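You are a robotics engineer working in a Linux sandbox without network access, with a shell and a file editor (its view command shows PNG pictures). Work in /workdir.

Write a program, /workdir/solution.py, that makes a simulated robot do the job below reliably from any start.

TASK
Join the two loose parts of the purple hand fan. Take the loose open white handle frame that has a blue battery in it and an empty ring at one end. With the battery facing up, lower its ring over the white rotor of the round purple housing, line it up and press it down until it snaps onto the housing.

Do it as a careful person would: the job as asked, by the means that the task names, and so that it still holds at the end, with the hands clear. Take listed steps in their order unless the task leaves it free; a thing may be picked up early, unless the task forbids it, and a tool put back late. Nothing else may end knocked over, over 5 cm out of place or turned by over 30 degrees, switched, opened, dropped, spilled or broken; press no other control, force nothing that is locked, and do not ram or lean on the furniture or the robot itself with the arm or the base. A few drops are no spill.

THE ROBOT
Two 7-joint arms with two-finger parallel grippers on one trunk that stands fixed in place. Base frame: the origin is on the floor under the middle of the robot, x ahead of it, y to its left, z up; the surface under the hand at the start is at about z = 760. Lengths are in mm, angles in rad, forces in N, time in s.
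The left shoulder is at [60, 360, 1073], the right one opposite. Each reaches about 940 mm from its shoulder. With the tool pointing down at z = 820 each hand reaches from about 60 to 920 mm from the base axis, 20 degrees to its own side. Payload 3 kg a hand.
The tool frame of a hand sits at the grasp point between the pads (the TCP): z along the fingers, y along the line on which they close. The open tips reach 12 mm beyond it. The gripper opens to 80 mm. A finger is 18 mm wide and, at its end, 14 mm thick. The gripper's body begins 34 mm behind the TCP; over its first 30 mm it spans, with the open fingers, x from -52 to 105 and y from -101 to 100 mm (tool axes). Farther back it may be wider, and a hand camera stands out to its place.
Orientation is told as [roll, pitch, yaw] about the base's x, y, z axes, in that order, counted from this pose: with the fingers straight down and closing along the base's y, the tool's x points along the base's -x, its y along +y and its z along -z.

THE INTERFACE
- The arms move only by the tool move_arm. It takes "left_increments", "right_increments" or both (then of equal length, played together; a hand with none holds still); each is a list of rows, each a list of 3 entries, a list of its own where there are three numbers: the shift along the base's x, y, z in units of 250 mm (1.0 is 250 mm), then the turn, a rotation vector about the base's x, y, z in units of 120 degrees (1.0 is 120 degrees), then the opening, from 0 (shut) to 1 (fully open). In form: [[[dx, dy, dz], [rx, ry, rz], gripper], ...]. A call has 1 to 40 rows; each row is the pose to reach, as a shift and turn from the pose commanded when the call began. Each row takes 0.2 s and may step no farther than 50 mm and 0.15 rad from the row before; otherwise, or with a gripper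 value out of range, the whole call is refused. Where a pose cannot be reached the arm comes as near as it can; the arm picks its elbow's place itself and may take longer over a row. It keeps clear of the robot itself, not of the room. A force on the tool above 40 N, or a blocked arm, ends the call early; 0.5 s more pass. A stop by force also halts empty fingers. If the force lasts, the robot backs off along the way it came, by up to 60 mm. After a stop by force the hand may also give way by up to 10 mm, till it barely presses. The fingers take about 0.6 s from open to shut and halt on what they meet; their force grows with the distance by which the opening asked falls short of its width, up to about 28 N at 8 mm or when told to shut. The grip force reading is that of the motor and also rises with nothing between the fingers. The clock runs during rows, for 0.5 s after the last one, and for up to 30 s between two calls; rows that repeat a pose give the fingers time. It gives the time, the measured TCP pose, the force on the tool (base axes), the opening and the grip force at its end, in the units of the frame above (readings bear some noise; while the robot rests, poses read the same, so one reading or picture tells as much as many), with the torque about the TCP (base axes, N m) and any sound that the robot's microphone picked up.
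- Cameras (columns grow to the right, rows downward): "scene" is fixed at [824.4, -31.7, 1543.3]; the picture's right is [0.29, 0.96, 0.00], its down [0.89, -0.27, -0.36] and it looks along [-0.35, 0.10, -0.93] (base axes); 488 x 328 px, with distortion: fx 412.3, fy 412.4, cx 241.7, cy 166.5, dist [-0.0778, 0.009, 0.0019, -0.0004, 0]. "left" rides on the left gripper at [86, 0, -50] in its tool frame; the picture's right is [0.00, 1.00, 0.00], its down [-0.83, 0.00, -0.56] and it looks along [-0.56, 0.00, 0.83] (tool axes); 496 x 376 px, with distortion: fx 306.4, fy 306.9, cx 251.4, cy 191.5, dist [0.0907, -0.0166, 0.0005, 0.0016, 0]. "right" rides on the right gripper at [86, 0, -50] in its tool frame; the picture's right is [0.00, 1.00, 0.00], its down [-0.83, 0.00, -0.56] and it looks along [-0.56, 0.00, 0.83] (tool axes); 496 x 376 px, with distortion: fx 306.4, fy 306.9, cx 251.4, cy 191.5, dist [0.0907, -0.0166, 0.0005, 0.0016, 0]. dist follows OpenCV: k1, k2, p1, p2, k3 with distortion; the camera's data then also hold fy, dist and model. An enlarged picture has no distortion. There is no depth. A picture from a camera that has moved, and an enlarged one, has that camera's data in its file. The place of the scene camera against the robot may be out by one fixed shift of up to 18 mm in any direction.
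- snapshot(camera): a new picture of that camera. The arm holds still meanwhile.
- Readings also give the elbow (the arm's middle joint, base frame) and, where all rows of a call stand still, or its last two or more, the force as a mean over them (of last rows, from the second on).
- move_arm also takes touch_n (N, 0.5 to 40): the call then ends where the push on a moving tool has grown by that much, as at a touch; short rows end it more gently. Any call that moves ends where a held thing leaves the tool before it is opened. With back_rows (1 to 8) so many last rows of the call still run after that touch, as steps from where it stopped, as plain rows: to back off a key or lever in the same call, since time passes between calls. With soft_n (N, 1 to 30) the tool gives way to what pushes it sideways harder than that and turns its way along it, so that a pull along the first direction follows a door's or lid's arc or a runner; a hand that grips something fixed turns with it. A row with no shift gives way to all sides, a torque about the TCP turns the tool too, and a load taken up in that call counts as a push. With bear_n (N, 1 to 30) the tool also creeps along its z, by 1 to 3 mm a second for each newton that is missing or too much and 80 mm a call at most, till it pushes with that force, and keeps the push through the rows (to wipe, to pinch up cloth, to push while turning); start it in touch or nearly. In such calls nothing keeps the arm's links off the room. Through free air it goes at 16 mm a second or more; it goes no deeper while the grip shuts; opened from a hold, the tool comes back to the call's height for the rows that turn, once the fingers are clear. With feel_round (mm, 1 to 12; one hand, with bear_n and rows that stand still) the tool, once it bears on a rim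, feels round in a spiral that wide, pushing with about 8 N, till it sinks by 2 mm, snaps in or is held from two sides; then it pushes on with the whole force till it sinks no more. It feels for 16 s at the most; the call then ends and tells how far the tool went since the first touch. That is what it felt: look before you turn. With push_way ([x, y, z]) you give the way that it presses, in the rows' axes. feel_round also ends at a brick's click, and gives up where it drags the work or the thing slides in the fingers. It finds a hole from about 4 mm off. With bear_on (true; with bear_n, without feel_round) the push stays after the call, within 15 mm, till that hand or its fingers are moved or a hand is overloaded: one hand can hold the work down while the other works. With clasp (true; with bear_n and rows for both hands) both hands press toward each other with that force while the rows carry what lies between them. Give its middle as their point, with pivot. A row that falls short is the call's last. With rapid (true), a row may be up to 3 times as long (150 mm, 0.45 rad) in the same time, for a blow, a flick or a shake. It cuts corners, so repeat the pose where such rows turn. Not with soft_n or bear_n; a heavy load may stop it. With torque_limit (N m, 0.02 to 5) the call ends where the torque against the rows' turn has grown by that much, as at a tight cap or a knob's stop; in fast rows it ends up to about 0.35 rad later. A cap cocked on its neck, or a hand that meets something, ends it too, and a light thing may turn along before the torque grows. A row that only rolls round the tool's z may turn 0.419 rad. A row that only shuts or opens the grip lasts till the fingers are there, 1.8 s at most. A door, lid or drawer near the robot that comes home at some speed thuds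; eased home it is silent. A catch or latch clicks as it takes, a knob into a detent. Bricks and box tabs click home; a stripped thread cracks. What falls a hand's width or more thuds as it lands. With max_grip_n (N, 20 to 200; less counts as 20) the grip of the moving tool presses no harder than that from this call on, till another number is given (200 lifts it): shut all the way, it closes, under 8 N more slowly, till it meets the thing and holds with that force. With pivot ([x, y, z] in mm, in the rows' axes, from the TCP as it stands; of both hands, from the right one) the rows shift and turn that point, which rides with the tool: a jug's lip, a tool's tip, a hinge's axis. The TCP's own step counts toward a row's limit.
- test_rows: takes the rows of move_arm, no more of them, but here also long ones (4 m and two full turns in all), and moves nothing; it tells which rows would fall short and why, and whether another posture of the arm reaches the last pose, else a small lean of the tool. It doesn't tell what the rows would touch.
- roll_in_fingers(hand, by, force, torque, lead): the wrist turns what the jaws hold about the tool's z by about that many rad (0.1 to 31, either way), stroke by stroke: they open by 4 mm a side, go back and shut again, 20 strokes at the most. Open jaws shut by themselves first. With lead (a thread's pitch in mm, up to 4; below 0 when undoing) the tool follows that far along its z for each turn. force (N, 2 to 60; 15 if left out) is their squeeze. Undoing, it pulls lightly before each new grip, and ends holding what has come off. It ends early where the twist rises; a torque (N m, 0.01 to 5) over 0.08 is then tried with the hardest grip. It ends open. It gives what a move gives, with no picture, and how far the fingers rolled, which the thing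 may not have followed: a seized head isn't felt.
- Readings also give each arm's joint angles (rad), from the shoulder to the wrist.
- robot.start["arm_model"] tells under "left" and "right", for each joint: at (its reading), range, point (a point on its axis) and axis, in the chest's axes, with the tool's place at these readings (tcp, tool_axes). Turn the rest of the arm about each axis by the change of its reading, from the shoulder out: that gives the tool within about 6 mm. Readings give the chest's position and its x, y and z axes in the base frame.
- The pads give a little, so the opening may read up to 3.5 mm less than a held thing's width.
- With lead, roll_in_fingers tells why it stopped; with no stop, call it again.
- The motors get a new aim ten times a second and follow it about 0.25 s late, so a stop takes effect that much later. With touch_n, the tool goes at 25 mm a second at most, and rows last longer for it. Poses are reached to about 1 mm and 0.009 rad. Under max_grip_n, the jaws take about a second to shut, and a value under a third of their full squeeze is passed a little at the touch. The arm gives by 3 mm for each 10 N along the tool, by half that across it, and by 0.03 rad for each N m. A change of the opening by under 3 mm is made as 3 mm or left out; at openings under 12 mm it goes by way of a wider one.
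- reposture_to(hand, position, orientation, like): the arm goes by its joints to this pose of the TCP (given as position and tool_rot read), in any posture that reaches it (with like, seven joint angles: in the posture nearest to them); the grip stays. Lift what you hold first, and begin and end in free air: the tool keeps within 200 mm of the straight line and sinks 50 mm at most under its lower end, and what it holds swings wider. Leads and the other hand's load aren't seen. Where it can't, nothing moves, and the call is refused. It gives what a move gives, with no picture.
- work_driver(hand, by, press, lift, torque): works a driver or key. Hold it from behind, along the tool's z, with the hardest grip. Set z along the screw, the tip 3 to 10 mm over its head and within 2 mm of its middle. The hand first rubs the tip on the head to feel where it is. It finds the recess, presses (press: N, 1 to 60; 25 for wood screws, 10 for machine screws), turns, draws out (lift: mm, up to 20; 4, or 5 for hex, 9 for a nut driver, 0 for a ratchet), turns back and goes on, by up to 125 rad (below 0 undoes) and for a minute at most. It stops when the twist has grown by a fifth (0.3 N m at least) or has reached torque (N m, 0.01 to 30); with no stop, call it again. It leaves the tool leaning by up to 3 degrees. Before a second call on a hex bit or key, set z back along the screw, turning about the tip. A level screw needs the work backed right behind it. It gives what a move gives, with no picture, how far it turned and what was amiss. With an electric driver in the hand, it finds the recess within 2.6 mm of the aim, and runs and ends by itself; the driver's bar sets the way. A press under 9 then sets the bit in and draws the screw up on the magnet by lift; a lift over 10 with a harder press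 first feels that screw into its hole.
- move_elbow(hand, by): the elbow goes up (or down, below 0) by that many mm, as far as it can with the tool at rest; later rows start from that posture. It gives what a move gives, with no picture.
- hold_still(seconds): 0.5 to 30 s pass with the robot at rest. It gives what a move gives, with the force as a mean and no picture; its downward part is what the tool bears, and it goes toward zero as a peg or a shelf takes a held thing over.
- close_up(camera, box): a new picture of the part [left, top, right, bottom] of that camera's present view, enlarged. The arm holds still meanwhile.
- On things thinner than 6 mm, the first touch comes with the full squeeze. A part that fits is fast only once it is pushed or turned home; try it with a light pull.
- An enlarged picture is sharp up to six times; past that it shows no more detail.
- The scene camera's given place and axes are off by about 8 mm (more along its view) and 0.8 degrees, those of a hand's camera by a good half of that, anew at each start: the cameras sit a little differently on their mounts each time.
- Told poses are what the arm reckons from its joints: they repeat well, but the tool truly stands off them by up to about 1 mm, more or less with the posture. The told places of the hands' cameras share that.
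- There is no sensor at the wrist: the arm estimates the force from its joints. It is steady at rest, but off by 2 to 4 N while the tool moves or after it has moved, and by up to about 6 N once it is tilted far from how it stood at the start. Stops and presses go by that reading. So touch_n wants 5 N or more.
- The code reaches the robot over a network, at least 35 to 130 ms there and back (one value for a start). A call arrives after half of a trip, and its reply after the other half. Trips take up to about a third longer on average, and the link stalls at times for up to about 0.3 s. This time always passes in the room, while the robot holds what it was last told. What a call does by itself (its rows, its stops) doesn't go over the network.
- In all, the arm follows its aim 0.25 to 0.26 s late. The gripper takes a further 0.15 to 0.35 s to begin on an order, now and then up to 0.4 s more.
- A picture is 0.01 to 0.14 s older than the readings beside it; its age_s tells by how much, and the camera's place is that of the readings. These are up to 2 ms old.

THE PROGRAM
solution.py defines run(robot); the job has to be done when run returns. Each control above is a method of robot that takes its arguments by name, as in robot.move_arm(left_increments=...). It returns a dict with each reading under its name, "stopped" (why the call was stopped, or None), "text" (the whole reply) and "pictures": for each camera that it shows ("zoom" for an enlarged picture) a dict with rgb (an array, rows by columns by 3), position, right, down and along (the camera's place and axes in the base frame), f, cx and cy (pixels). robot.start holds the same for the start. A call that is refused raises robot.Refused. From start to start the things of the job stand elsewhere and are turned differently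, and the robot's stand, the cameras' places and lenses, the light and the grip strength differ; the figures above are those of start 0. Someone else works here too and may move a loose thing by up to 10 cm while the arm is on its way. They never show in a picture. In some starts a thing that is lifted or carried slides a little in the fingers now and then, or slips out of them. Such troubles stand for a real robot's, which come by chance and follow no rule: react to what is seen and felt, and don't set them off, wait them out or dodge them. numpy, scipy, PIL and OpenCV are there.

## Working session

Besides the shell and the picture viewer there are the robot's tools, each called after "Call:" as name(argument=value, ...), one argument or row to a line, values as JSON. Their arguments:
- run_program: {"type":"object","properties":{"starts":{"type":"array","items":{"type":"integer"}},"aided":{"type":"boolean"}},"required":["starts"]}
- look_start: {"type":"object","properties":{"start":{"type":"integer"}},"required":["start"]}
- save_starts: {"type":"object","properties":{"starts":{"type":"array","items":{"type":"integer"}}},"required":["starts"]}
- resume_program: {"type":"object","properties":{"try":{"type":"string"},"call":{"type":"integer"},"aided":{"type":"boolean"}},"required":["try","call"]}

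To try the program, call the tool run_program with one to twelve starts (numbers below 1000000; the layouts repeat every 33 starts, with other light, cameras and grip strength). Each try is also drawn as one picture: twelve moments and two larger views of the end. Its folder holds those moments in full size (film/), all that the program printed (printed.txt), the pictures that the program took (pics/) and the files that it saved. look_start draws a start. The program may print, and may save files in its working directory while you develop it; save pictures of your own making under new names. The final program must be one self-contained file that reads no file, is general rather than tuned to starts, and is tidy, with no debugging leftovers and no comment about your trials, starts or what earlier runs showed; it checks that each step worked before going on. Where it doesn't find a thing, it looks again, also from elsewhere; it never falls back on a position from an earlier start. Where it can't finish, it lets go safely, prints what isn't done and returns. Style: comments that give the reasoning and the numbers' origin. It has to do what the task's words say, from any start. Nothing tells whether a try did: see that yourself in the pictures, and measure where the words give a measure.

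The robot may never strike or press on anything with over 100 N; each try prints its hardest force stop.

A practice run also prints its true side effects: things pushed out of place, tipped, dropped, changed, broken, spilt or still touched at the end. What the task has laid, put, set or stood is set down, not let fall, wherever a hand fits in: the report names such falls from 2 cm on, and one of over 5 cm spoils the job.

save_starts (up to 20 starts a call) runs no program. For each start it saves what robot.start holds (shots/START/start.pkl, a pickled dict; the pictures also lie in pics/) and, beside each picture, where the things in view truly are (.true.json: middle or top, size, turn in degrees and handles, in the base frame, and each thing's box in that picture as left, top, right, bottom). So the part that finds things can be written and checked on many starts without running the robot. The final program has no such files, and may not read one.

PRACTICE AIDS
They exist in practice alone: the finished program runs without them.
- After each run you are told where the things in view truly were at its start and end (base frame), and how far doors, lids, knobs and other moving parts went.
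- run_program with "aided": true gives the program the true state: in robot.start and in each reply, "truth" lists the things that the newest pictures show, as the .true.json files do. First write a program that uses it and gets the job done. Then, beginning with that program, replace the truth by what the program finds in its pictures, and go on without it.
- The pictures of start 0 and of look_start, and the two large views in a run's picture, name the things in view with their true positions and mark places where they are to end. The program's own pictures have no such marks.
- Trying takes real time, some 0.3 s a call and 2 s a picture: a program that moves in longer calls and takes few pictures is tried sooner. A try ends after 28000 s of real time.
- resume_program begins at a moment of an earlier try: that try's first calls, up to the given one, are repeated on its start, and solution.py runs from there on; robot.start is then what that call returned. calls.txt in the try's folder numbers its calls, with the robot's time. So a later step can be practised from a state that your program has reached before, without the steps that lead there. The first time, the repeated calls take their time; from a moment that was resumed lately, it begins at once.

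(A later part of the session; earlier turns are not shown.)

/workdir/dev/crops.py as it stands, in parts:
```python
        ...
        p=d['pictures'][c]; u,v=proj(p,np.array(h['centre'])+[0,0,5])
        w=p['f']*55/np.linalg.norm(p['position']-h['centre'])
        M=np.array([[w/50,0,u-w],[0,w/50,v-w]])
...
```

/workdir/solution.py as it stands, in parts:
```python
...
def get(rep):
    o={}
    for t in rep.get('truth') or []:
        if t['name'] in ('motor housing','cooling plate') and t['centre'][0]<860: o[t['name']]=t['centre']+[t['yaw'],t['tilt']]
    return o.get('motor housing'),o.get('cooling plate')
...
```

View /workdir/dev/m.png

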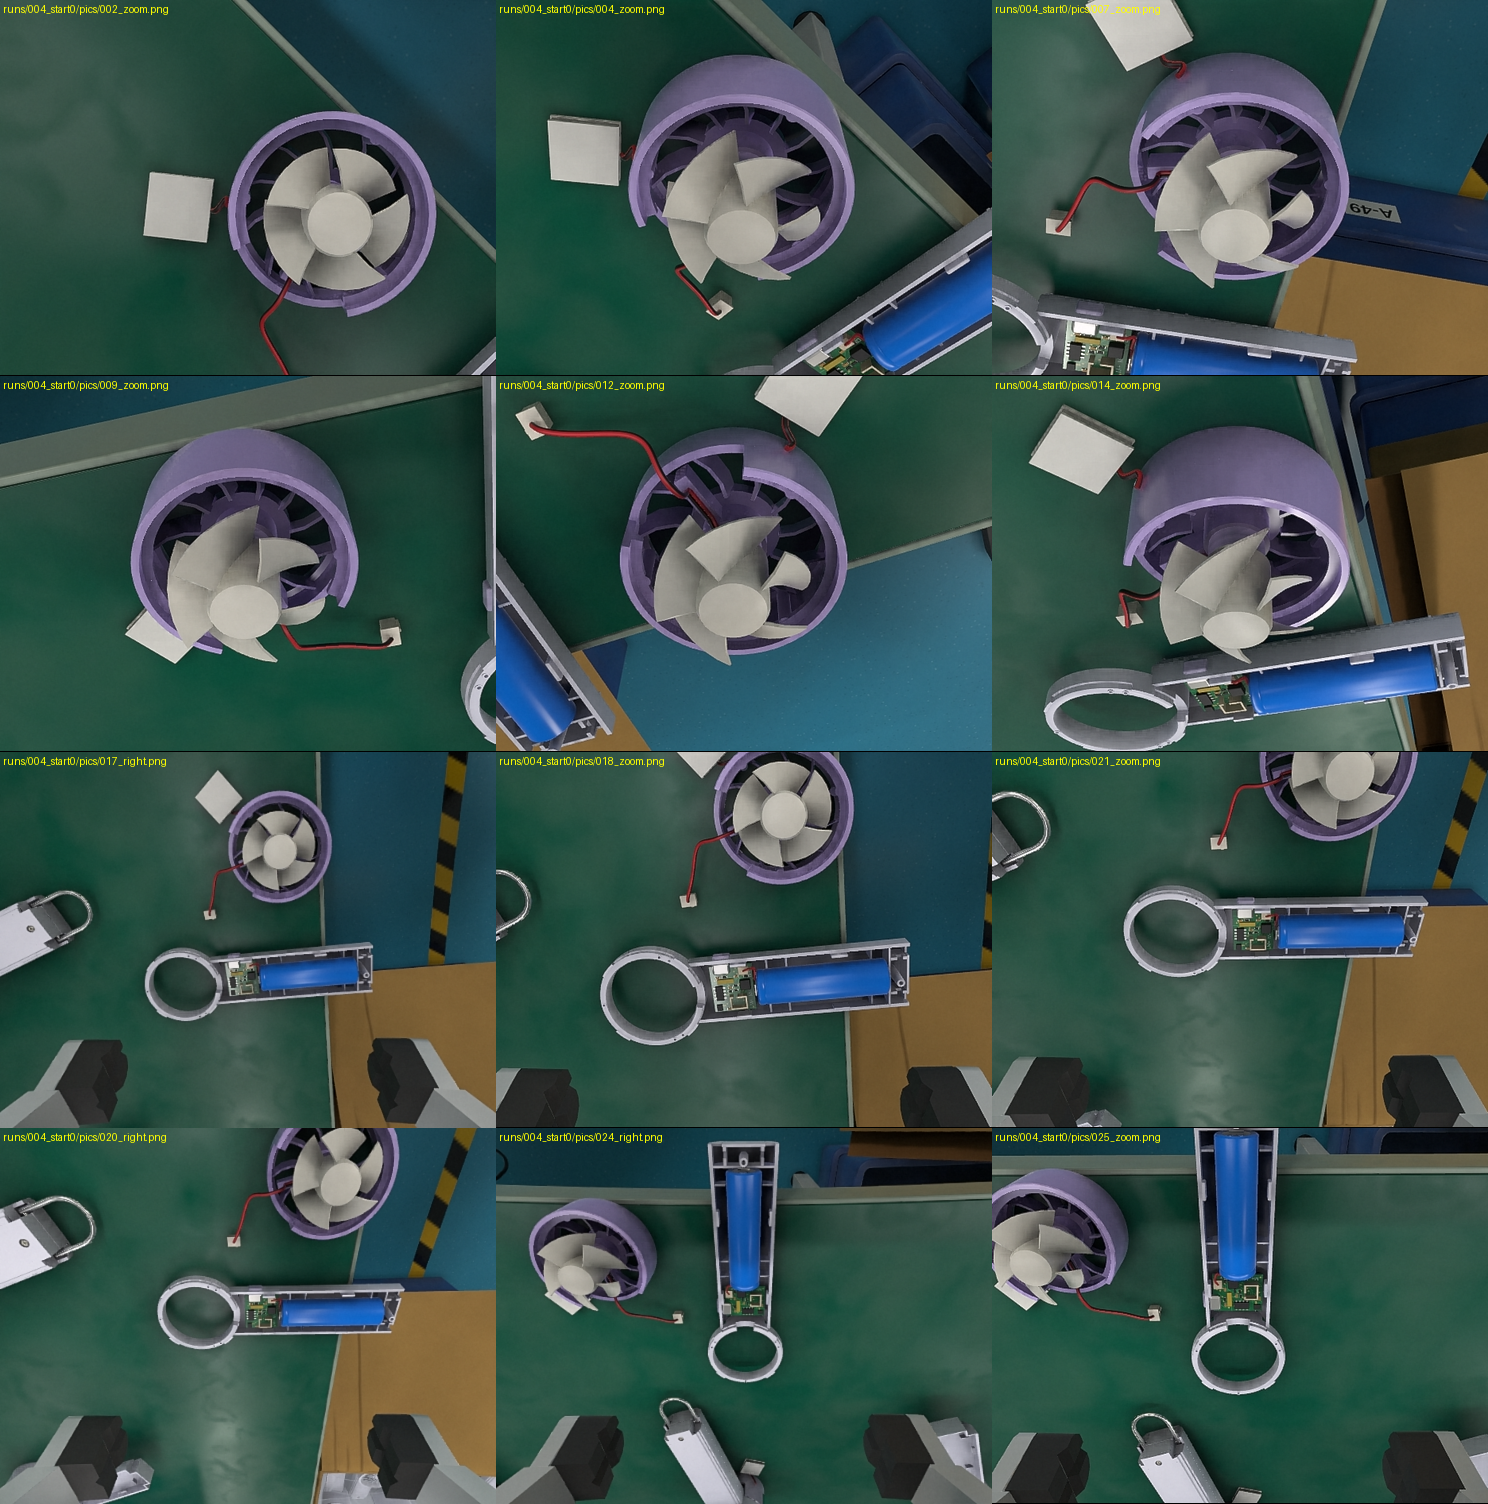

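```bash
mkdir -p /workdir/dev/src && cd /workdir/dev/src && cat > p1_view.py <<'E'
"""Join a hand fan's handle frame to its motor housing.

The program looks, plans and acts in a loop, so that it starts afresh from what it sees
whenever a part has been moved or has slipped. Lengths are mm, angles rad, forces N.
"""
from collections import namedtuple

import cv2
import numpy as np
from scipy import ndimage
from scipy.spatial.transform import Rotation

RAD = np.radians
UP = np.array([0., 0., 1.])
TABLE_Z = 760.0                   # as told; the pictures refine it

# Housing, measured from enlarged pictures. Its x axis points out through the notch in its
# wall, in which the frame's handle comes to lie.
RIM_IN, RIM_OUT, RIM_Z = 27.2, 29.5, 26.0
NOTCH_HALF = 18.75                # half the notch's width
ROTOR_R, ROTOR_Z = 20.5, 45.0
PLATE_WAY = RAD(-59)              # a cooling plate hangs on short leads on this side

# Frame, measured likewise. Its origin is under the ring's middle, x runs along the handle.
RING_IN, RING_STEP, RING_OUT = 23.2, 26.0, 27.1
RING_FOOT, RING_Z = 8.3, 16.6
WALL_IN, WALL_OUT, WALL_Z = 15.2, 17.2, 13.0
TAIL = 130.5
BATTERY_FROM, BATTERY_TO, BATTERY_Z = 53.5, 118.5, 21.0

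Pose = namedtuple("Pose", "p R")  # a place and its axes (the columns of R)


class Trouble(Exception):
    """A step did not go as planned: look again and plan anew."""


def turn(axis, angle):
    return Rotation.from_rotvec(np.eye(3)["xyz".index(axis)] * angle).as_matrix()


def way(angle):
    return np.array([np.cos(angle), np.sin(angle), 0.])


def wrap(angle):
    return (angle + np.pi) % (2 * np.pi) - np.pi


def heading(pose):
    return np.arctan2(pose.R[1, 0], pose.R[0, 0])


def place(pose, points):
    return pose.p + np.asarray(points, float) @ pose.R.T


def chain(a, b):
    return Pose(place(a, b.p), a.R @ b.R)


def inverse(a):
    return Pose(-a.p @ a.R, a.R.T)


def circle(r, z, angles=np.linspace(0, 2 * np.pi, 48, endpoint=False)):
    return np.stack([r * np.cos(angles), r * np.sin(angles), np.full(len(angles), z)], -1)


def block(xs, ys, zs):
    return np.array([[x, y, z] for x in xs for y in ys for z in zs], float)


def ramp(value, low, high):
    return np.clip((value - low) / (high - low), 0, 1)


# ------------------------------------------------------------------------------- pictures

class View:
    """A picture and its camera, whose axes are the picture's right, down and along."""

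    def __init__(self, picture):
        self.rgb = picture["rgb"].astype(np.float32)
        self.focal = np.array([picture["f"], picture.get("fy", picture["f"])])
        self.middle = np.array([picture["cx"], picture["cy"]])
        self.dist = picture.get("dist", np.zeros(5))
        axes = [picture[name] for name in ("right", "down", "along")]
        self.told = self.camera = Pose(np.array(picture["position"], float), np.array(axes, float).T)
        self.clear = np.ones(self.rgb.shape[:2], np.float32)

    def project(self, points):
        q = (np.asarray(points) - self.camera.p) @ self.camera.R
        # Points behind the camera are pushed far off the picture.
        xy = np.clip(q[..., :2] / np.maximum(q[..., 2:], 1e-3), -1.5, 1.5)
        x, y = xy[..., 0], xy[..., 1]
        k1, k2, p1, p2, k3 = self.dist
        r2 = x * x + y * y
        gain = 1 + r2 * (k1 + r2 * (k2 + r2 * k3))
        bent = np.stack([x * gain + 2 * p1 * x * y + p2 * (r2 + 2 * x * x),
                         y * gain + 2 * p2 * x * y + p1 * (r2 + 2 * y * y)], -1)
        return self.middle + self.focal * bent

    @staticmethod
    def sample(image, pixels):
        return cv2.remap(image, pixels.astype(np.float32), None, cv2.INTER_LINEAR)

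    def sees(self, points):
        return self.sample(self.clear, self.project(points)[None])[0] > 0.99

    def lay_flat(self, grid, image=None):
        """The picture's colours at a grid of points, and where they are known."""
        pixels = self.project(grid)
        return (self.sample(self.rgb if image is None else image, pixels),
                self.sample(self.clear, pixels) > 0.99)

    def outline(self, points):
        """Mask of what a convex body with these corners covers."""
        mask = np.zeros(self.clear.shape, np.uint8)
        cv2.fillConvexPoly(mask, cv2.convexHull(np.round(self.project(points)).astype(np.int32)), 1)
        return mask > 0


def level_grid(middle, half, cell, z):
    """Points of a level square; rows go along y, columns along x."""
    steps = np.arange(-half, half + cell / 2, cell)
    x, y = np.meshgrid(middle[0] + steps, middle[1] + steps)
    return np.stack([x, y, np.full_like(x, z)], -1)


def tints(rgb):
    """Log ratios red/green and blue/green: light and shade leave them alone."""
    logs = np.log(rgb + 8)
    return logs[..., 0] - logs[..., 1], logs[..., 2] - logs[..., 1]
E
cd /workdir; cat > dev/t_feat.py <<'E'
import sys,json,pickle,numpy as np,cv2
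exec(open('dev/src/p1_view.py').read())
np.set_printoptions(precision=2,suppress=True,linewidth=200)
CELL=2.
def band(img,ok,r0,r1):
    n=int(r1/CELL)+1; y,x=np.mgrid[-n:n+1,-n:n+1]*CELL; k=((np.hypot(x,y)>=r0)&(np.hypot(x,y)<r1)).astype('f4'); k/=k.sum()
    w=cv2.filter2D(ok.astype('f4'),-1,k); return cv2.filter2D(img*ok[...,None],-1,k)/np.maximum(w,1e-3)[...,None],w
tiles=[]
for s in range(33):
    d=pickle.load(open(f'shots/{s}/start.pkl','rb'))
    h=[t for t in json.load(open(f'shots/{s}/pics/000_scene.true.json'))['things'] if t['name']=='motor housing'][0]
    for c in ('scene','right'):
        v=View(d['pictures'][c]); g=level_grid(h['centre'],70,CELL,792); im,ok=v.lay_flat(g)
        tiles.append(cv2.resize(im[...,::-1],(142,142)))
        core,w=band(im,ok,0,16); rim,_=band(im,ok,23,31); out,_=band(im,ok,40,50)
        sc=core.mean(-1)-0.5*out.mean(-1); sc[:20]=sc[-20:]=0; sc[:,:20]=sc[:,-20:]=0
        i=np.unravel_index(sc.argmax(),sc.shape)
        if w[i]>.9: print(s,c[0],core[i].round(),rim[i].round(),out[i].round(),'core',np.array(tints(core[i])),'rim',np.array(tints(rim[i])),'out',np.array(tints(out[i])))
tiles+=[tiles[0]*0]*6
cv2.imwrite('dev/m.png',np.vstack([np.hstack(tiles[i*12:i*12+12]) for i in range(6)]))
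E
python dev/t_feat.py
```

```text
0 s [171. 171. 164.] [ 82.  84. 106.] [46. 77. 73.] core [ 0.   -0.04] rim [-0.02  0.21] out [-0.45 -0.05]
0 r [175. 172. 164.] [66. 75. 82.] [73. 79. 78.] core [ 0.02 -0.05] rim [-0.11  0.08] out [-0.07 -0.01]
1 s [183. 186. 178.] [107. 108. 129.] [ 72. 103.  91.] core [-0.02 -0.04] rim [-0.01  0.17] out [-0.33 -0.11]
1 r [174. 175. 170.] [75. 96. 90.] [64. 78. 78.] core [-0.01 -0.03] rim [-0.22 -0.05] out [-0.18 -0.01]
2 s [204. 209. 208.] [101. 109. 132.] [ 63. 104.  93.] core [-0.02 -0.01] rim [-0.07  0.18] out [-0.47 -0.11]
2 r [200. 204. 205.] [ 94. 106. 119.] [ 85. 112. 109.] core [-0.02  0.01] rim [-0.12  0.1 ] out [-0.25 -0.02]
3 s [208. 205. 197.] [108. 118. 119.] [ 77. 112.  96.] core [ 0.01 -0.04] rim [-0.08  0.01] out [-0.34 -0.14]
3 r [142. 170. 161.] [106. 125. 122.] [101. 112. 119.] core [-0.17 -0.05] rim [-0.16 -0.02] out [-0.09  0.06]
4 s [194. 195. 183.] [ 99. 108. 112.] [ 81. 114.  97.] core [-0.01 -0.06] rim [-0.08  0.04] out [-0.31 -0.15]
4 r [216. 212. 195.] [101. 113. 106.] [112. 122. 116.] core [ 0.02 -0.08] rim [-0.11 -0.06] out [-0.09 -0.05]
5 s [205. 204. 201.] [123. 130. 143.] [ 94. 129. 116.] core [ 0.   -0.02] rim [-0.05  0.09] out [-0.29 -0.1 ]
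5 r [197. 194. 191.] [101. 113. 118.] [ 87. 117. 111.] core [ 0.01 -0.01] rim [-0.1   0.04] out [-0.27 -0.04]
6 s [167. 174. 168.] [ 99. 107. 116.] [ 73. 100.  90.] core [-0.04 -0.03] rim [-0.07  0.07] out [-0.29 -0.09]
6 r [205. 208. 202.] [ 91. 108. 111.] [ 84. 109. 109.] core [-0.01 -0.03] rim [-0.17  0.03] out [-0.24 -0.  ]
7 s [150. 154. 151.] [ 87. 100.  99.] [65. 89. 80.] core [-0.02 -0.02] rim [-0.13 -0.01] out [-0.29 -0.1 ]
7 r [204. 198. 191.] [ 83. 100. 105.] [ 67. 105.  97.] core [ 0.03 -0.04] rim [-0.17  0.04] out [-0.41 -0.07]
8 s [192. 195. 187.] [140. 146. 157.] [ 91. 120. 107.] core [-0.02 -0.04] rim [-0.04  0.07] out [-0.26 -0.1 ]
9 s [201. 205. 190.] [124. 130. 141.] [ 97. 129. 111.] core [-0.02 -0.07] rim [-0.04  0.08] out [-0.27 -0.15]
9 r [205. 210. 198.] [69. 95. 89.] [61. 94. 87.] core [-0.02 -0.06] rim [-0.29 -0.06] out [-0.39 -0.07]
10 s [182. 185. 183.] [116. 130. 128.] [ 85. 111. 103.] core [-0.01 -0.01] rim [-0.11 -0.02] out [-0.25 -0.07]
10 r [191. 202. 204.] [ 78. 106. 108.] [ 68. 108. 103.] core [-0.05  0.01] rim [-0.28  0.02] out [-0.42 -0.04]
11 s [222. 232. 237.] [123. 137. 164.] [ 86. 132. 124.] core [-0.04  0.02] rim [-0.11  0.17] out [-0.39 -0.06]
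11 r [234. 234. 235.] [143. 158. 166.] [ 99. 140. 135.] core [-0.  0.] rim [-0.09  0.05] out [-0.32 -0.04]
12 s [203. 211. 210.] [137. 149. 157.] [ 97. 132. 125.] core [-0.03 -0.  ] rim [-0.08  0.05] out [-0.28 -0.05]
12 r [211. 200. 188.] [148. 154. 148.] [ 90. 108. 101.] core [ 0.05 -0.06] rim [-0.04 -0.04] out [-0.16 -0.06]
13 s [219. 222. 217.] [142. 149. 169.] [104. 138. 126.] core [-0.02 -0.02] rim [-0.04  0.12] out [-0.27 -0.08]
14 s [160. 157. 149.] [54. 65. 70.] [38. 69. 58.] core [ 0.02 -0.05] rim [-0.16  0.07] out [-0.51 -0.15]
14 r [197. 214. 209.] [134. 157. 156.] [ 76. 105. 101.] core [-0.08 -0.02] rim [-0.15 -0.  ] out [-0.3  -0.04]
15 s [182. 187. 183.] [ 79.  84. 106.] [48. 81. 78.] core [-0.03 -0.02] rim [-0.06  0.22] out [-0.47 -0.04]
15 r [175. 177. 170.] [109. 123. 116.] [ 91. 105. 101.] core [-0.01 -0.04] rim [-0.11 -0.05] out [-0.13 -0.04]
16 s [204. 210. 204.] [108. 118. 132.] [ 84. 122. 109.] core [-0.03 -0.03] rim [-0.08  0.11] out [-0.35 -0.1 ]
16 r [199. 212. 211.] [116. 141. 139.] [ 93. 126. 121.] core [-0.06 -0.  ] rim [-0.18 -0.01] out [-0.28 -0.04]
17 s [158. 175. 179.] [ 89. 104. 122.] [ 66. 100.  96.] core [-0.1   0.02] rim [-0.14  0.15] out [-0.38 -0.04]
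17 r [196. 208. 207.] [ 94. 117. 120.] [ 76. 108. 106.] core [-0.06 -0.01] rim [-0.21  0.02] out [-0.33 -0.02]
18 s [190. 188. 186.] [132. 141. 140.] [ 84. 112. 103.] core [ 0.01 -0.01] rim [-0.06 -0.01] out [-0.26 -0.08]
18 r [182. 190. 185.] [103. 116. 121.] [ 80. 112. 108.] core [-0.04 -0.02] rim [-0.12  0.04] out [-0.3  -0.03]
19 s [190. 192. 186.] [130. 131. 149.] [ 93. 123. 110.] core [-0.01 -0.03] rim [-0.01  0.12] out [-0.26 -0.1 ]
19 r [180. 185. 183.] [ 90. 111. 109.] [69. 99. 96.] core [-0.03 -0.01] rim [-0.19 -0.02] out [-0.33 -0.03]
20 s [149. 159. 163.] [67. 81. 94.] [53. 82. 78.] core [-0.06  0.03] rim [-0.16  0.14] out [-0.39 -0.05]
20 r [193. 209. 213.] [64. 92. 99.] [59. 88. 89.] core [-0.08  0.02] rim [-0.32  0.07] out [-0.36  0.01]
21 s [192. 200. 201.] [ 85.  98. 118.] [ 64. 103.  94.] core [-0.04  0.01] rim [-0.12  0.17] out [-0.44 -0.08]
21 r [211. 221. 221.] [102. 130. 129.] [ 76. 112. 108.] core [-0.04 -0.  ] rim [-0.23 -0.01] out [-0.36 -0.04]
22 s [205. 201. 194.] [105. 110. 121.] [59. 93. 81.] core [ 0.02 -0.03] rim [-0.04  0.09] out [-0.41 -0.13]
23 s [192. 197. 195.] [132. 138. 160.] [ 89. 124. 115.] core [-0.03 -0.01] rim [-0.04  0.14] out [-0.31 -0.07]
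23 r [176. 179. 174.] [ 94. 103. 108.] [77. 98. 97.] core [-0.02 -0.03] rim [-0.09  0.04] out [-0.22 -0.01]
24 s [188. 194. 191.] [ 81.  95. 108.] [ 62. 101.  89.] core [-0.03 -0.01] rim [-0.15  0.12] out [-0.44 -0.11]
24 r [187. 185. 172.] [ 87. 106.  98.] [70. 96. 87.] core [ 0.01 -0.07] rim [-0.19 -0.07] out [-0.29 -0.1 ]
25 s [185. 182. 171.] [ 90.  91. 106.] [ 77. 103.  91.] core [ 0.02 -0.06] rim [-0.01  0.14] out [-0.27 -0.11]
25 r [192. 188. 176.] [148. 151. 143.] [ 92. 107.  98.] core [ 0.02 -0.07] rim [-0.02 -0.05] out [-0.14 -0.08]
26 s [193. 194. 184.] [ 99. 107. 116.] [ 78. 109.  95.] core [-0.01 -0.05] rim [-0.07  0.08] out [-0.3  -0.13]
26 r [199. 205. 198.] [ 82. 102. 105.] [ 84. 117. 111.] core [-0.03 -0.03] rim [-0.2   0.03] out [-0.3  -0.05]
27 s [190. 189. 174.] [ 88.  93. 102.] [65. 96. 80.] core [ 0.   -0.08] rim [-0.05  0.09] out [-0.36 -0.17]
27 r [191. 196. 189.] [ 86. 109. 106.] [ 87. 113. 106.] core [-0.03 -0.04] rim [-0.22 -0.03] out [-0.25 -0.06]
28 s [197. 210. 214.] [ 95. 109. 137.] [ 66. 112. 104.] core [-0.06  0.02] rim [-0.12  0.21] out [-0.48 -0.07]
28 r [167. 172. 168.] [62. 86. 84.] [60. 91. 88.] core [-0.02 -0.02] rim [-0.29 -0.02] out [-0.38 -0.03]
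29 s [185. 187. 180.] [102. 110. 118.] [ 77. 107.  96.] core [-0.01 -0.04] rim [-0.08  0.07] out [-0.3 -0.1]
29 r [196. 205. 206.] [ 74. 104. 103.] [ 74. 113. 110.] core [-0.04  0.01] rim [-0.31 -0.  ] out [-0.39 -0.03]
30 s [233. 230. 221.] [164. 177. 162.] [126. 156. 133.] core [ 0.01 -0.04] rim [-0.07 -0.08] out [-0.2  -0.15]
30 r [217. 218. 210.] [ 85. 113. 107.] [ 72. 109.  97.] core [-0.   -0.04] rim [-0.27 -0.05] out [-0.38 -0.1 ]
31 s [208. 206. 203.] [115. 115. 142.] [ 74. 103. 101.] core [ 0.01 -0.01] rim [0.  0.2] out [-0.3  -0.02]
31 r [202. 206. 205.] [107. 124. 132.] [ 84. 110. 118.] core [-0.02 -0.  ] rim [-0.13  0.06] out [-0.26  0.06]
32 s [194. 190. 175.] [ 90.  94. 104.] [57. 94. 81.] core [ 0.02 -0.08] rim [-0.04  0.09] out [-0.45 -0.13][ WARN:0@4.062] global loadsave.cpp:1063 imwrite_ Unsupported depth image for selected encoder is fallbacked to CV_8U.
```

View /workdir/dev/m.png

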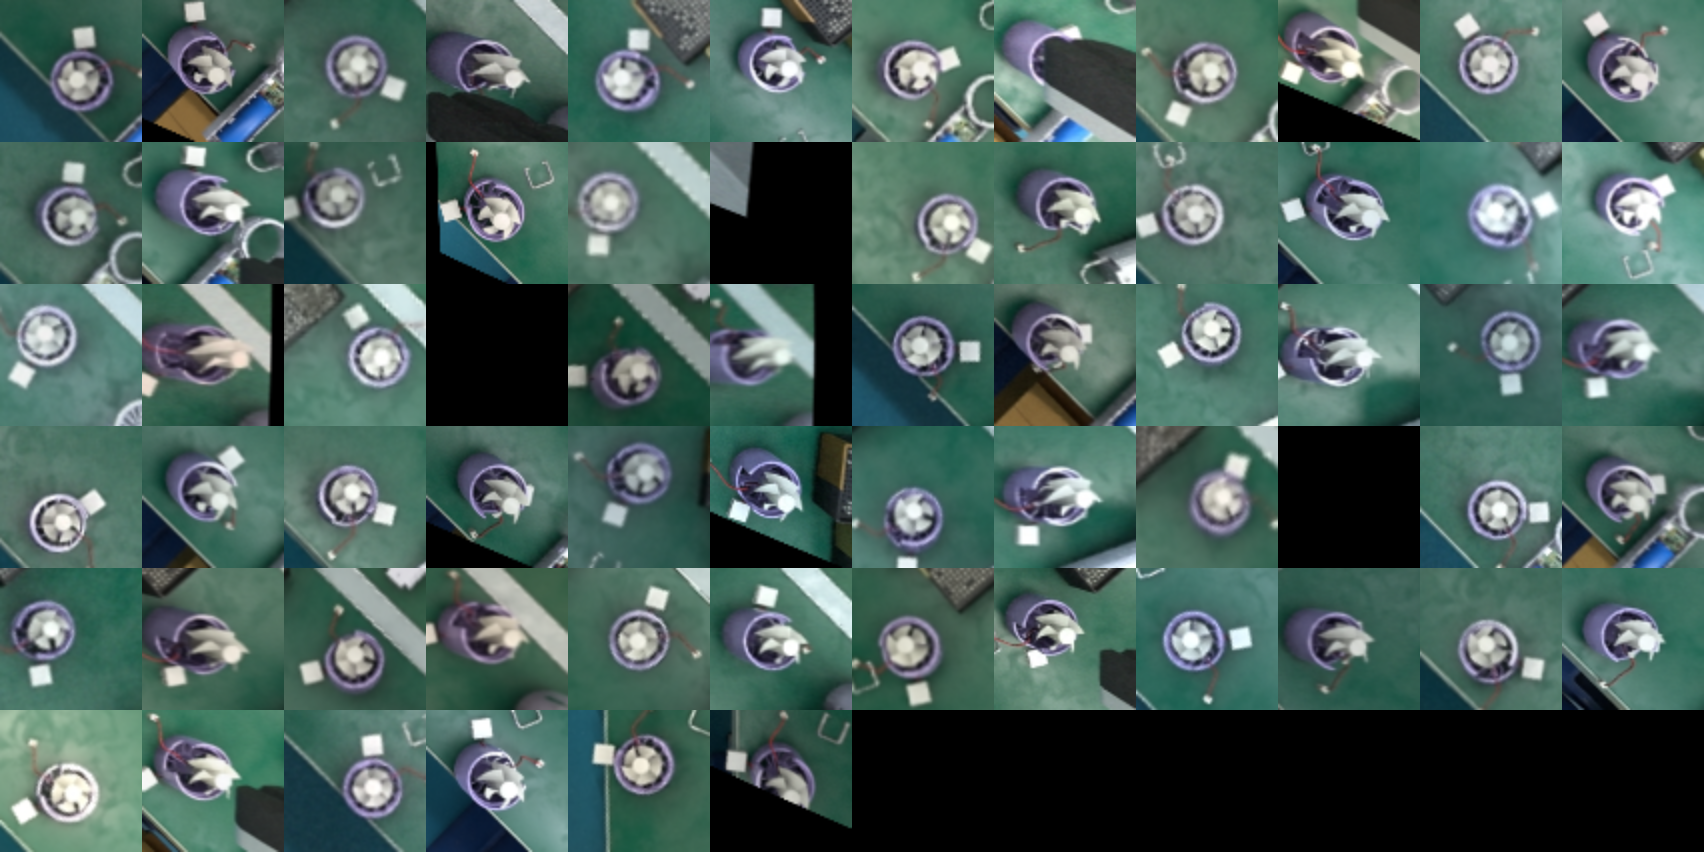

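```bash
cd /workdir/dev/src && cat > p2_coarse.py <<'E'
# ------------------------------------------------------------- rough search, seen from above

SEARCH_CELL = 2.0


def band_mean(image, known, r_in, r_out, sector=None):
    """Mean over a ring (or an eighth of it) round every cell; NaN where mostly unseen."""
    n = int(r_out / SEARCH_CELL)
    y, x = np.mgrid[-n:n + 1, -n:n + 1] * SEARCH_CELL
    kernel = (np.hypot(x, y) >= r_in) & (np.hypot(x, y) <= r_out)
    if sector is not None:
        kernel &= np.abs(wrap(np.arctan2(y, x) - sector * np.pi / 4)) <= np.pi / 8
    kernel = (kernel / kernel.sum()).astype(np.float32)
    share = cv2.filter2D(known.astype(np.float32), -1, kernel)
    total = cv2.filter2D((image * known).astype(np.float32), -1, kernel)
    return np.where(share > 0.6, total / np.maximum(share, 0.6), np.nan)


def nearly_least(values):
    """The third least of eight sectors; what is unseen counts as nothing."""
    return np.sort(np.nan_to_num(np.array(values)), 0)[2]


def peaks(score, least):
    score = np.nan_to_num(score)
    found = np.argwhere((score == ndimage.maximum_filter(score, 15)) & (score > least))
    return sorted(map(tuple, found), key=lambda at: -score[at])[:12]


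def housing_guesses(view, middle, half, table):
    """(score, place) of white rotors that stand in a darker, purple ring."""
    grid = level_grid(middle, half, SEARCH_CELL, table + 32)
    rgb, known = view.lay_flat(grid)
    light = rgb.mean(-1)
    red, blue = tints(rgb)
    core = band_mean(light, known, 0, 16) + 1
    gap = nearly_least([1 - band_mean(light, known, 21, 25, k) / core for k in range(8)])
    beyond = nearly_least([1 - band_mean(light, known, 34, 40, k) / core for k in range(8)])
    # The ring's colour is judged against the rotor's, which cancels the camera's cast.
    core_red, core_blue = band_mean(red, known, 0, 16), band_mean(blue, known, 0, 16)
    bluer = band_mean(blue, known, 21, 29) - core_blue
    redder = band_mean(red, known, 21, 29) - core_red
    score = (np.clip(gap, 0, 1) * ramp(beyond, 0.1, 0.3) * ramp(bluer, 0, 0.12)
             * ramp(redder, -0.25, -0.08) * ramp(-np.hypot(core_red, core_blue), -0.35, -0.2))
    return [(score[at], Pose(grid[at] - 32 * UP, np.eye(3))) for at in peaks(score, 0.05)]


def frame_guesses(view, middle, half, table):
    """(score, pose) of white rings with green inside that have a blue battery beside them."""
    grid = level_grid(middle, half, SEARCH_CELL, table + RING_Z)
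    rgb, known = view.lay_flat(grid)
    light = rgb.mean(-1)
    red, blue = tints(rgb)
    core = band_mean(light, known, 0, 18)
    hoop = [band_mean(light, known, 22.5, 27.5, k) + 1 for k in range(8)]
    outside = [band_mean(light, known, 31, 36, k) for k in range(8)]
    contrast = np.mean(np.nan_to_num([np.clip(1 - np.fmax(core, o) / h, -0.2, 0.5)
                                      for h, o in zip(hoop, outside)]), 0)
    score = contrast * ramp(-band_mean(red + blue, known, 0, 18), 0.05, 0.2)

    angles = RAD(np.arange(0, 360, 2))
    along = np.arange(BATTERY_FROM + 6, BATTERY_TO - 5, 4)
    strips = [block(along, ys, [0]) for ys in ([-5, 0, 5], [-17, -15], [15, 17])]
    guesses = []
    for at in peaks(score, 0.08):
        blueness = []
        for strip in strips:
            colours, _ = view.lay_flat(grid[at] + np.array([strip @ turn("z", a).T for a in angles]))
            strip_red, strip_blue = tints(colours)
            blueness.append(np.mean(np.minimum(strip_blue - strip_red, 3 * strip_blue), 1))
        battery = blueness[0] - np.maximum(np.maximum(blueness[1], blueness[2]), 0)
        k = battery.argmax()
        if battery[k] > 0.25:
            guesses.append((score[at] * ramp(battery[k], 0, 0.8),
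                            Pose(grid[at] - RING_Z * UP, turn("z", angles[k]))))
    return sorted(guesses, key=lambda guess: -guess[0])
E
cd /workdir; cat > dev/t_coarse.py <<'E'
import sys,json,pickle,numpy as np,cv2,time
exec(open('dev/src/p1_view.py').read()); exec(open('dev/src/p2_coarse.py').read())
np.set_printoptions(precision=2,suppress=True,linewidth=200)
for s in range(int(sys.argv[1]),int(sys.argv[2])):
    d=pickle.load(open(f'shots/{s}/start.pkl','rb'))
    h=[t for t in json.load(open(f'shots/{s}/pics/000_scene.true.json'))['things'] if t['name']=='motor housing'][0]
    v=View(d['pictures']['scene']); t=time.time()
    H=housing_guesses(v,(600,0),750,760); F=frame_guesses(v,(600,0),750,760)
    print(s,'H',[(round(float(a),2),round(float(np.hypot(*(p.p[:2]-h['centre'][:2]))))) for a,p in H[:3]],'F',[(round(float(a),2),*map(int,place(p,[51.5,0,0])[:2]),round(np.degrees(heading(p)))) for a,p in F[:3]],round(time.time()-t,1))
E
python dev/t_coarse.py 0 33
```

```text
0 H [(0.52, 14)] F [(0.37, 766, -12, 134), (0.07, 766, -43, 108), (0.06, 756, 12, 164)] 10.9
1 H [(0.46, 4), (0.31, 565), (0.19, 581)] F [(0.5, 796, 7, 136), (0.03, 748, 18, 64), (0.03, 782, 54, -158)] 10.6
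2 H [(0.42, 16), (0.18, 33)] F [(0.5, 778, 21, 134), (0.04, 747, 53, 142), (0.03, 486, -538, 136)] 10.6
3 H [(0.42, 4), (0.24, 494)] F [(0.48, 820, -24, 136), (0.06, 820, -53, 108)] 11.7
4 H [(0.49, 2), (0.25, 521), (0.06, 57)] F [(0.48, 792, 15, 136), (0.03, 469, 269, 84)] 11.4
5 H [(0.45, 6), (0.36, 607), (0.13, 650)] F [(0.42, 822, -30, 136)] 11.0
6 H [(0.39, 3), (0.06, 360), (0.05, 70)] F [(0.44, 758, -20, 136), (0.06, 745, -34, 104)] 11.0
7 H [(0.3, 27), (0.08, 631), (0.07, 659)] F [(0.47, 766, -4, 136), (0.06, 744, 2, 108), (0.05, 738, 11, -10)] 11.1
8 H [(0.31, 633), (0.27, 32)] F [(0.49, 760, -4, 136)] 10.4
9 H [(0.37, 27)] F [(0.45, 782, -12, 136)] 10.4
10 H [(0.27, 14), (0.07, 632), (0.06, 435)] F [(0.46, 778, 15, 136), (0.06, 514, 223, -152), (0.04, 752, 26, 108)] 10.1
11 H [(0.33, 7)] F [(0.45, 840, -20, 134), (0.03, 446, -539, 120)] 10.2
12 H [(0.3, 545), (0.24, 31)] F [(0.5, 800, 29, 136), (0.05, 800, 0, 108), (0.04, 401, -497, 124)] 10.0
13 H [(0.44, 24), (0.11, 1077), (0.09, 1017)] F [(0.5, 816, 15, 136), (0.03, 787, 49, 142), (0.03, 768, 27, 66)] 10.3
14 H [(0.41, 20), (0.41, 641), (0.41, 566)] F [(0.48, 786, 27, 136), (0.07, 1381, 468, -46), (0.05, 762, 38, 108)] 10.2
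15 H [(0.55, 7), (0.09, 533), (0.06, 550)] F [(0.5, 754, -28, 136), (0.03, 723, 5, 142)] 10.1
16 H [(0.49, 22)] F [(0.48, 828, 21, 136), (0.04, 816, 69, -156)] 10.3
17 H [(0.45, 22), (0.35, 598), (0.35, 621)] F [(0.5, 812, -72, 134), (0.5, 812, -74, 136), (0.5, 812, -72, 136)] 10.2
18 H [(0.27, 28)] F [(0.46, 778, 39, 136), (0.04, 754, 50, 108)] 10.1
19 H [(0.37, 554), (0.37, 5), (0.08, 530)] F [(0.48, 820, 43, 136), (0.05, 794, 56, 108)] 10.6
20 H [(0.39, 24), (0.07, 475), (0.06, 528)] F [(0.47, 506, 540, -178)] 10.8
21 H [(0.39, 23), (0.06, 72)] F [(0.42, 782, 27, 134), (0.04, 408, -485, 120)] 10.7
22 H [(0.41, 17), (0.08, 290), (0.08, 751)] F [(0.42, 770, -16, 136), (0.04, 740, 41, -78)] 10.6
23 H [(0.42, 16), (0.09, 514)] F [(0.46, 762, -8, 136), (0.08, 793, -8, 162), (0.05, 737, 1, 106)] 10.9
24 H [(0.37, 27)] F [(0.39, 800, -36, 136)] 11.6
25 H [(0.51, 16), (0.05, 61)] F [(0.49, 760, -6, 134), (0.04, 714, 7, 66), (0.04, 723, 74, -84)] 11.5
26 H [(0.47, 1), (0.38, 565), (0.35, 557)] F [(0.5, 790, 11, 136), (0.5, 788, 13, 136), (0.5, 790, 13, 136)] 10.6
27 H [(0.44, 17)] F [(0.5, 810, 61, 136), (0.05, 808, 32, 108), (0.05, 779, 95, 142)] 10.9
28 H [(0.5, 14)] F [(0.5, 812, -20, 136), (0.04, 781, 13, 142)] 11.9
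29 H [(0.34, 11), (0.05, 168)] F [(0.45, 754, -14, 134)] 11.9
30 H [(0.15, 13)] F [(0.45, 860, 25, 136)] 12.1
31 H [(0.53, 19), (0.11, 364)] F [(0.45, 808, 17, 136)] 11.1
32 H [(0.54, 17)] F [(0.5, 508, 500, 180), (0.09, 483, 486, 154), (0.03, 461, 500, -172)] 11.3
```

```bash
cd /workdir/dev/src && cat > p2_coarse.py <<'E'
# ------------------------------------------------------------- rough search, seen from above

SEARCH_CELL = 2.0


def around(image, radius):
    """For every cell, the image's values at 16 places on a circle round it."""
    shifts = circle(radius / SEARCH_CELL, 0, np.arange(16) * np.pi / 8)
    return np.array([cv2.warpAffine(image, np.array([[1, 0, -x], [0, 1, -y]]), image.shape[::-1])
                     for x, y, _ in shifts])


def blur(image, mm):
    return cv2.GaussianBlur(image, (0, 0), mm / SEARCH_CELL)


def peaks(score, least):
    """The best cells, each at least 20 mm from a better one."""
    found = []
    score = score.copy()
    while len(found) < 8 and score.max() > least:
        row, column = np.unravel_index(score.argmax(), score.shape)
        found.append((float(score[row, column]), (row, column)))
        cv2.circle(score, (int(column), int(row)), int(20 / SEARCH_CELL), 0, -1)
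    return found


def housing_guesses(view, middle, half, table):
    """(score, pose) of white rotors that stand in a darker, purple ring on the green mat."""
    lift = 32                                     # between the rim and the rotor's top
    grid = level_grid(middle, half, SEARCH_CELL, table + lift)
    rgb, known = view.lay_flat(grid)
    rgb *= known[..., None]
    light = rgb.mean(-1)
    red, blue = tints(rgb)
    core, core_red, core_blue = blur(light, 7) + 1, blur(red, 7), blur(blue, 7)
    gap = 1 - np.sort(around(light, 23), 0)[11] / core
    beyond = 1 - np.sort(around(light, 37), 0)[11] / core
    mat = np.median(around(np.maximum(red, blue), 40), 0)
    # Colours are judged against the rotor's, which cancels the camera's cast.
    bluer = around(blue, 25).mean(0) - core_blue
    redder = around(red, 25).mean(0) - core_red
    score = (np.clip(gap, 0, 1) * ramp(beyond, 0.1, 0.3) * ramp(bluer, 0, 0.12)
             * ramp(redder, -0.25, -0.08) * ramp(core_blue - mat, -0.08, 0.02)
             * ramp(-np.hypot(core_red, core_blue), -0.35, -0.2))
    return [(value, Pose(grid[at] - lift * UP, np.eye(3))) for value, at in peaks(score, 0.05)]


def frame_guesses(view, middle, half, table):
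    """(score, pose) of white rings with green inside that have a blue battery beside them."""
    grid = level_grid(middle, half, SEARCH_CELL, table + RING_Z)
    rgb, known = view.lay_flat(grid)
    rgb *= known[..., None]
    light = rgb.mean(-1)
    red, blue = tints(rgb)
    darker = np.maximum(blur(light, 7), around(light, 34))
    contrast = np.clip(1 - darker / (around(light, 25) + 1), -0.1, 0.5).mean(0)
    score = contrast * ramp(-blur(red + blue, 7), 0.05, 0.2)

    angles = RAD(np.arange(0, 360, 2))
    along = np.arange(BATTERY_FROM + 6, BATTERY_TO - 5, 4)
    strips = [block(along, ys, [0]) for ys in ([-5, 0, 5], [-17, -15], [15, 17])]
    guesses = []
    for value, at in peaks(score, 0.15):
        blueness = []
        for strip in strips:
            colours, _ = view.lay_flat(grid[at] + np.array([strip @ turn("z", a).T for a in angles]))
            strip_red, strip_blue = tints(colours)
            blueness.append(np.mean(np.minimum(strip_blue - strip_red, 3 * strip_blue), 1))
        battery = blueness[0] - np.maximum(np.maximum(blueness[1], blueness[2]), 0)
        k = battery.argmax()
        if battery[k] > 0.25:
            guesses.append((value * ramp(battery[k], 0, 0.8),
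                            Pose(grid[at] - RING_Z * UP, turn("z", angles[k]))))
    return sorted(guesses, key=lambda guess: -guess[0])
E
cd /workdir; python - <<'E'
import re
s=open('dev/src/p1_view.py').read()
s=s.replace('''    steps = np.arange(-half, half + cell / 2, cell)
    x, y = np.meshgrid(middle[0] + steps, middle[1] + steps)
''','''    half = np.broadcast_to(half, 2)
    x, y = np.meshgrid(*(m + np.arange(-h, h + cell / 2, cell) for m, h in zip(middle, half)))
''').replace("Points of a level square","Points of a level rectangle")
open('dev/src/p1_view.py','w').write(s)
E
sed -i 's/(600,0),750/(650,0),(400,800)/g' dev/t_coarse.py; python dev/t_coarse.py 0 33
```

```text
0 H [(0.53, 14), (0.17, 900), (0.16, 902)] F [(0.34, 766, -12, 134)] 1.2
1 H [(0.47, 6), (0.18, 719), (0.1, 864)] F [(0.49, 798, 7, 134)] 0.7
2 H [(0.4, 16), (0.08, 31), (0.06, 993)] F [(0.49, 778, 21, 134)] 0.9
3 H [(0.42, 8), (0.11, 768), (0.09, 63)] F [(0.49, 820, -24, 136)] 0.7
4 H [(0.5, 2), (0.1, 601), (0.06, 89)] F [(0.48, 792, 15, 136)] 0.8
5 H [(0.45, 8), (0.15, 565), (0.13, 674)] F [(0.44, 824, -30, 134)] 0.9
6 H [(0.44, 5), (0.13, 458), (0.13, 490)] F [(0.45, 758, -20, 136), (0.1, 730, -7, 110)] 0.7
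7 H [(0.3, 27), (0.19, 1057), (0.18, 758)] F [(0.46, 766, -4, 136)] 0.7
8 H [(0.31, 32), (0.17, 989), (0.14, 991)] F [(0.47, 762, -4, 134)] 0.9
9 H [(0.41, 29), (0.12, 769), (0.12, 753)] F [(0.45, 784, -12, 134)] 0.7
10 H [(0.23, 14), (0.18, 898), (0.17, 898)] F [(0.47, 776, 15, 136)] 0.6
11 H [(0.36, 9), (0.14, 384), (0.12, 767)] F [(0.47, 840, -20, 134)] 0.5
12 H [(0.27, 32), (0.15, 1005), (0.15, 949)] F [(0.49, 802, 29, 136)] 1.1
13 H [(0.45, 24), (0.1, 599), (0.08, 991)] F [(0.48, 818, 15, 134)] 0.7
14 H [(0.45, 18), (0.07, 539), (0.07, 504)] F [(0.47, 786, 29, 134)] 0.6
15 H [(0.53, 9), (0.13, 508), (0.1, 534)] F [(0.5, 754, -30, 136)] 1.0
16 H [(0.51, 22), (0.11, 699), (0.1, 757)] F [(0.49, 828, 21, 136)] 0.7
17 H [(0.48, 23), (0.17, 1090), (0.17, 1033)] F [(0.49, 812, -72, 134), (0.09, 786, -61, 108)] 0.7
18 H [(0.25, 29), (0.2, 647), (0.15, 643)] F [(0.48, 780, 39, 134)] 1.0
19 H [(0.39, 5), (0.14, 562), (0.12, 573)] F [(0.48, 820, 45, 134)] 0.5
20 H [(0.42, 24), (0.16, 371), (0.16, 366)] F [(0.47, 506, 540, 180)] 0.6
21 H [(0.42, 23), (0.24, 715), (0.23, 728)] F [(0.44, 782, 27, 134)] 0.9
22 H [(0.43, 17), (0.13, 294), (0.1, 727)] F [(0.45, 770, -16, 136)] 0.7
23 H [(0.46, 15), (0.16, 631), (0.15, 629)] F [(0.47, 762, -8, 136), (0.06, 736, 2, 108)] 0.8
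24 H [(0.41, 28), (0.15, 738), (0.13, 740)] F [(0.4, 800, -36, 136)] 0.9
25 H [(0.5, 20), (0.07, 292), (0.06, 416)] F [(0.48, 760, -6, 134)] 0.7
26 H [(0.5, 1), (0.07, 880), (0.06, 548)] F [(0.49, 788, 13, 136), (0.11, 764, 24, 108)] 0.7
27 H [(0.45, 20), (0.13, 924), (0.12, 916)] F [(0.49, 810, 61, 136), (0.11, 784, 74, 108)] 1.0
28 H [(0.53, 14), (0.23, 970), (0.22, 975)] F [(0.49, 814, -20, 134)] 0.7
29 H [(0.31, 11), (0.09, 167)] F [(0.47, 754, -14, 136)] 0.6
30 H [(0.13, 12), (0.11, 830), (0.11, 835)] F [(0.48, 860, 25, 136)] 0.6
31 H [(0.57, 19), (0.22, 527), (0.14, 756)] F [(0.47, 808, 17, 136)] 0.9
32 H [(0.59, 17), (0.11, 486)] F [(0.49, 508, 500, 180)] 0.7
```

Call:
save_starts(
  starts=[33,34,35,36,37,38,39,40,41,42,43,44,45,46,47,48,49,50,51,52],
)

```text
shots/33: start.pkl, pics/000_scene.true.json, pics/000_right.true.json, pics/000_left.true.json
shots/34: start.pkl, pics/000_scene.true.json, pics/000_right.true.json, pics/000_left.true.json
shots/35: start.pkl, pics/000_scene.true.json, pics/000_right.true.json, pics/000_left.true.json
shots/36: start.pkl, pics/000_scene.true.json, pics/000_right.true.json, pics/000_left.true.json
shots/37: start.pkl, pics/000_scene.true.json, pics/000_right.true.json, pics/000_left.true.json
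shots/38: start.pkl, pics/000_scene.true.json, pics/000_right.true.json, pics/000_left.true.json
shots/39: start.pkl, pics/000_scene.true.json, pics/000_right.true.json, pics/000_left.true.json
shots/40: start.pkl, pics/000_scene.true.json, pics/000_right.true.json, pics/000_left.true.json
shots/41: start.pkl, pics/000_scene.true.json, pics/000_right.true.json, pics/000_left.true.json
shots/42: start.pkl, pics/000_scene.true.json, pics/000_right.true.json, pics/000_left.true.json
shots/43: start.pkl, pics/000_scene.true.json, pics/000_right.true.json, pics/000_left.true.json
shots/44: start.pkl, pics/000_scene.true.json, pics/000_right.true.json, pics/000_left.true.json
shots/45: start.pkl, pics/000_scene.true.json, pics/000_right.true.json, pics/000_left.true.json
shots/46: start.pkl, pics/000_scene.true.json, pics/000_right.true.json, pics/000_left.true.json
shots/47: start.pkl, pics/000_scene.true.json, pics/000_right.true.json, pics/000_left.true.json
shots/48: start.pkl, pics/000_scene.true.json, pics/000_right.true.json, pics/000_left.true.json
shots/49: start.pkl, pics/000_scene.true.json, pics/000_right.true.json, pics/000_left.true.json
shots/50: start.pkl, pics/000_scene.true.json, pics/000_right.true.json, pics/000_left.true.json
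shots/51: start.pkl, pics/000_scene.true.json, pics/000_right.true.json, pics/000_left.true.json
shots/52: start.pkl, pics/000_scene.true.json, pics/000_right.true.json, pics/000_left.true.json
```

Call:
save_starts(
  starts=[53,54,55,56,57,58,59,60,61,62,63,64,65],
)

```text
shots/53: start.pkl, pics/000_scene.true.json, pics/000_right.true.json, pics/000_left.true.json
shots/54: start.pkl, pics/000_scene.true.json, pics/000_right.true.json, pics/000_left.true.json
shots/55: start.pkl, pics/000_scene.true.json, pics/000_right.true.json, pics/000_left.true.json
shots/56: start.pkl, pics/000_scene.true.json, pics/000_right.true.json, pics/000_left.true.json
shots/57: start.pkl, pics/000_scene.true.json, pics/000_right.true.json, pics/000_left.true.json
shots/58: start.pkl, pics/000_scene.true.json, pics/000_right.true.json, pics/000_left.true.json
shots/59: start.pkl, pics/000_scene.true.json, pics/000_right.true.json, pics/000_left.true.json
shots/60: start.pkl, pics/000_scene.true.json, pics/000_right.true.json, pics/000_left.true.json
shots/61: start.pkl, pics/000_scene.true.json, pics/000_right.true.json, pics/000_left.true.json
shots/62: start.pkl, pics/000_scene.true.json, pics/000_right.true.json, pics/000_left.true.json
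shots/63: start.pkl, pics/000_scene.true.json, pics/000_right.true.json, pics/000_left.true.json
shots/64: start.pkl, pics/000_scene.true.json, pics/000_right.true.json, pics/000_left.true.json
shots/65: start.pkl, pics/000_scene.true.json, pics/000_right.true.json, pics/000_left.true.json
```

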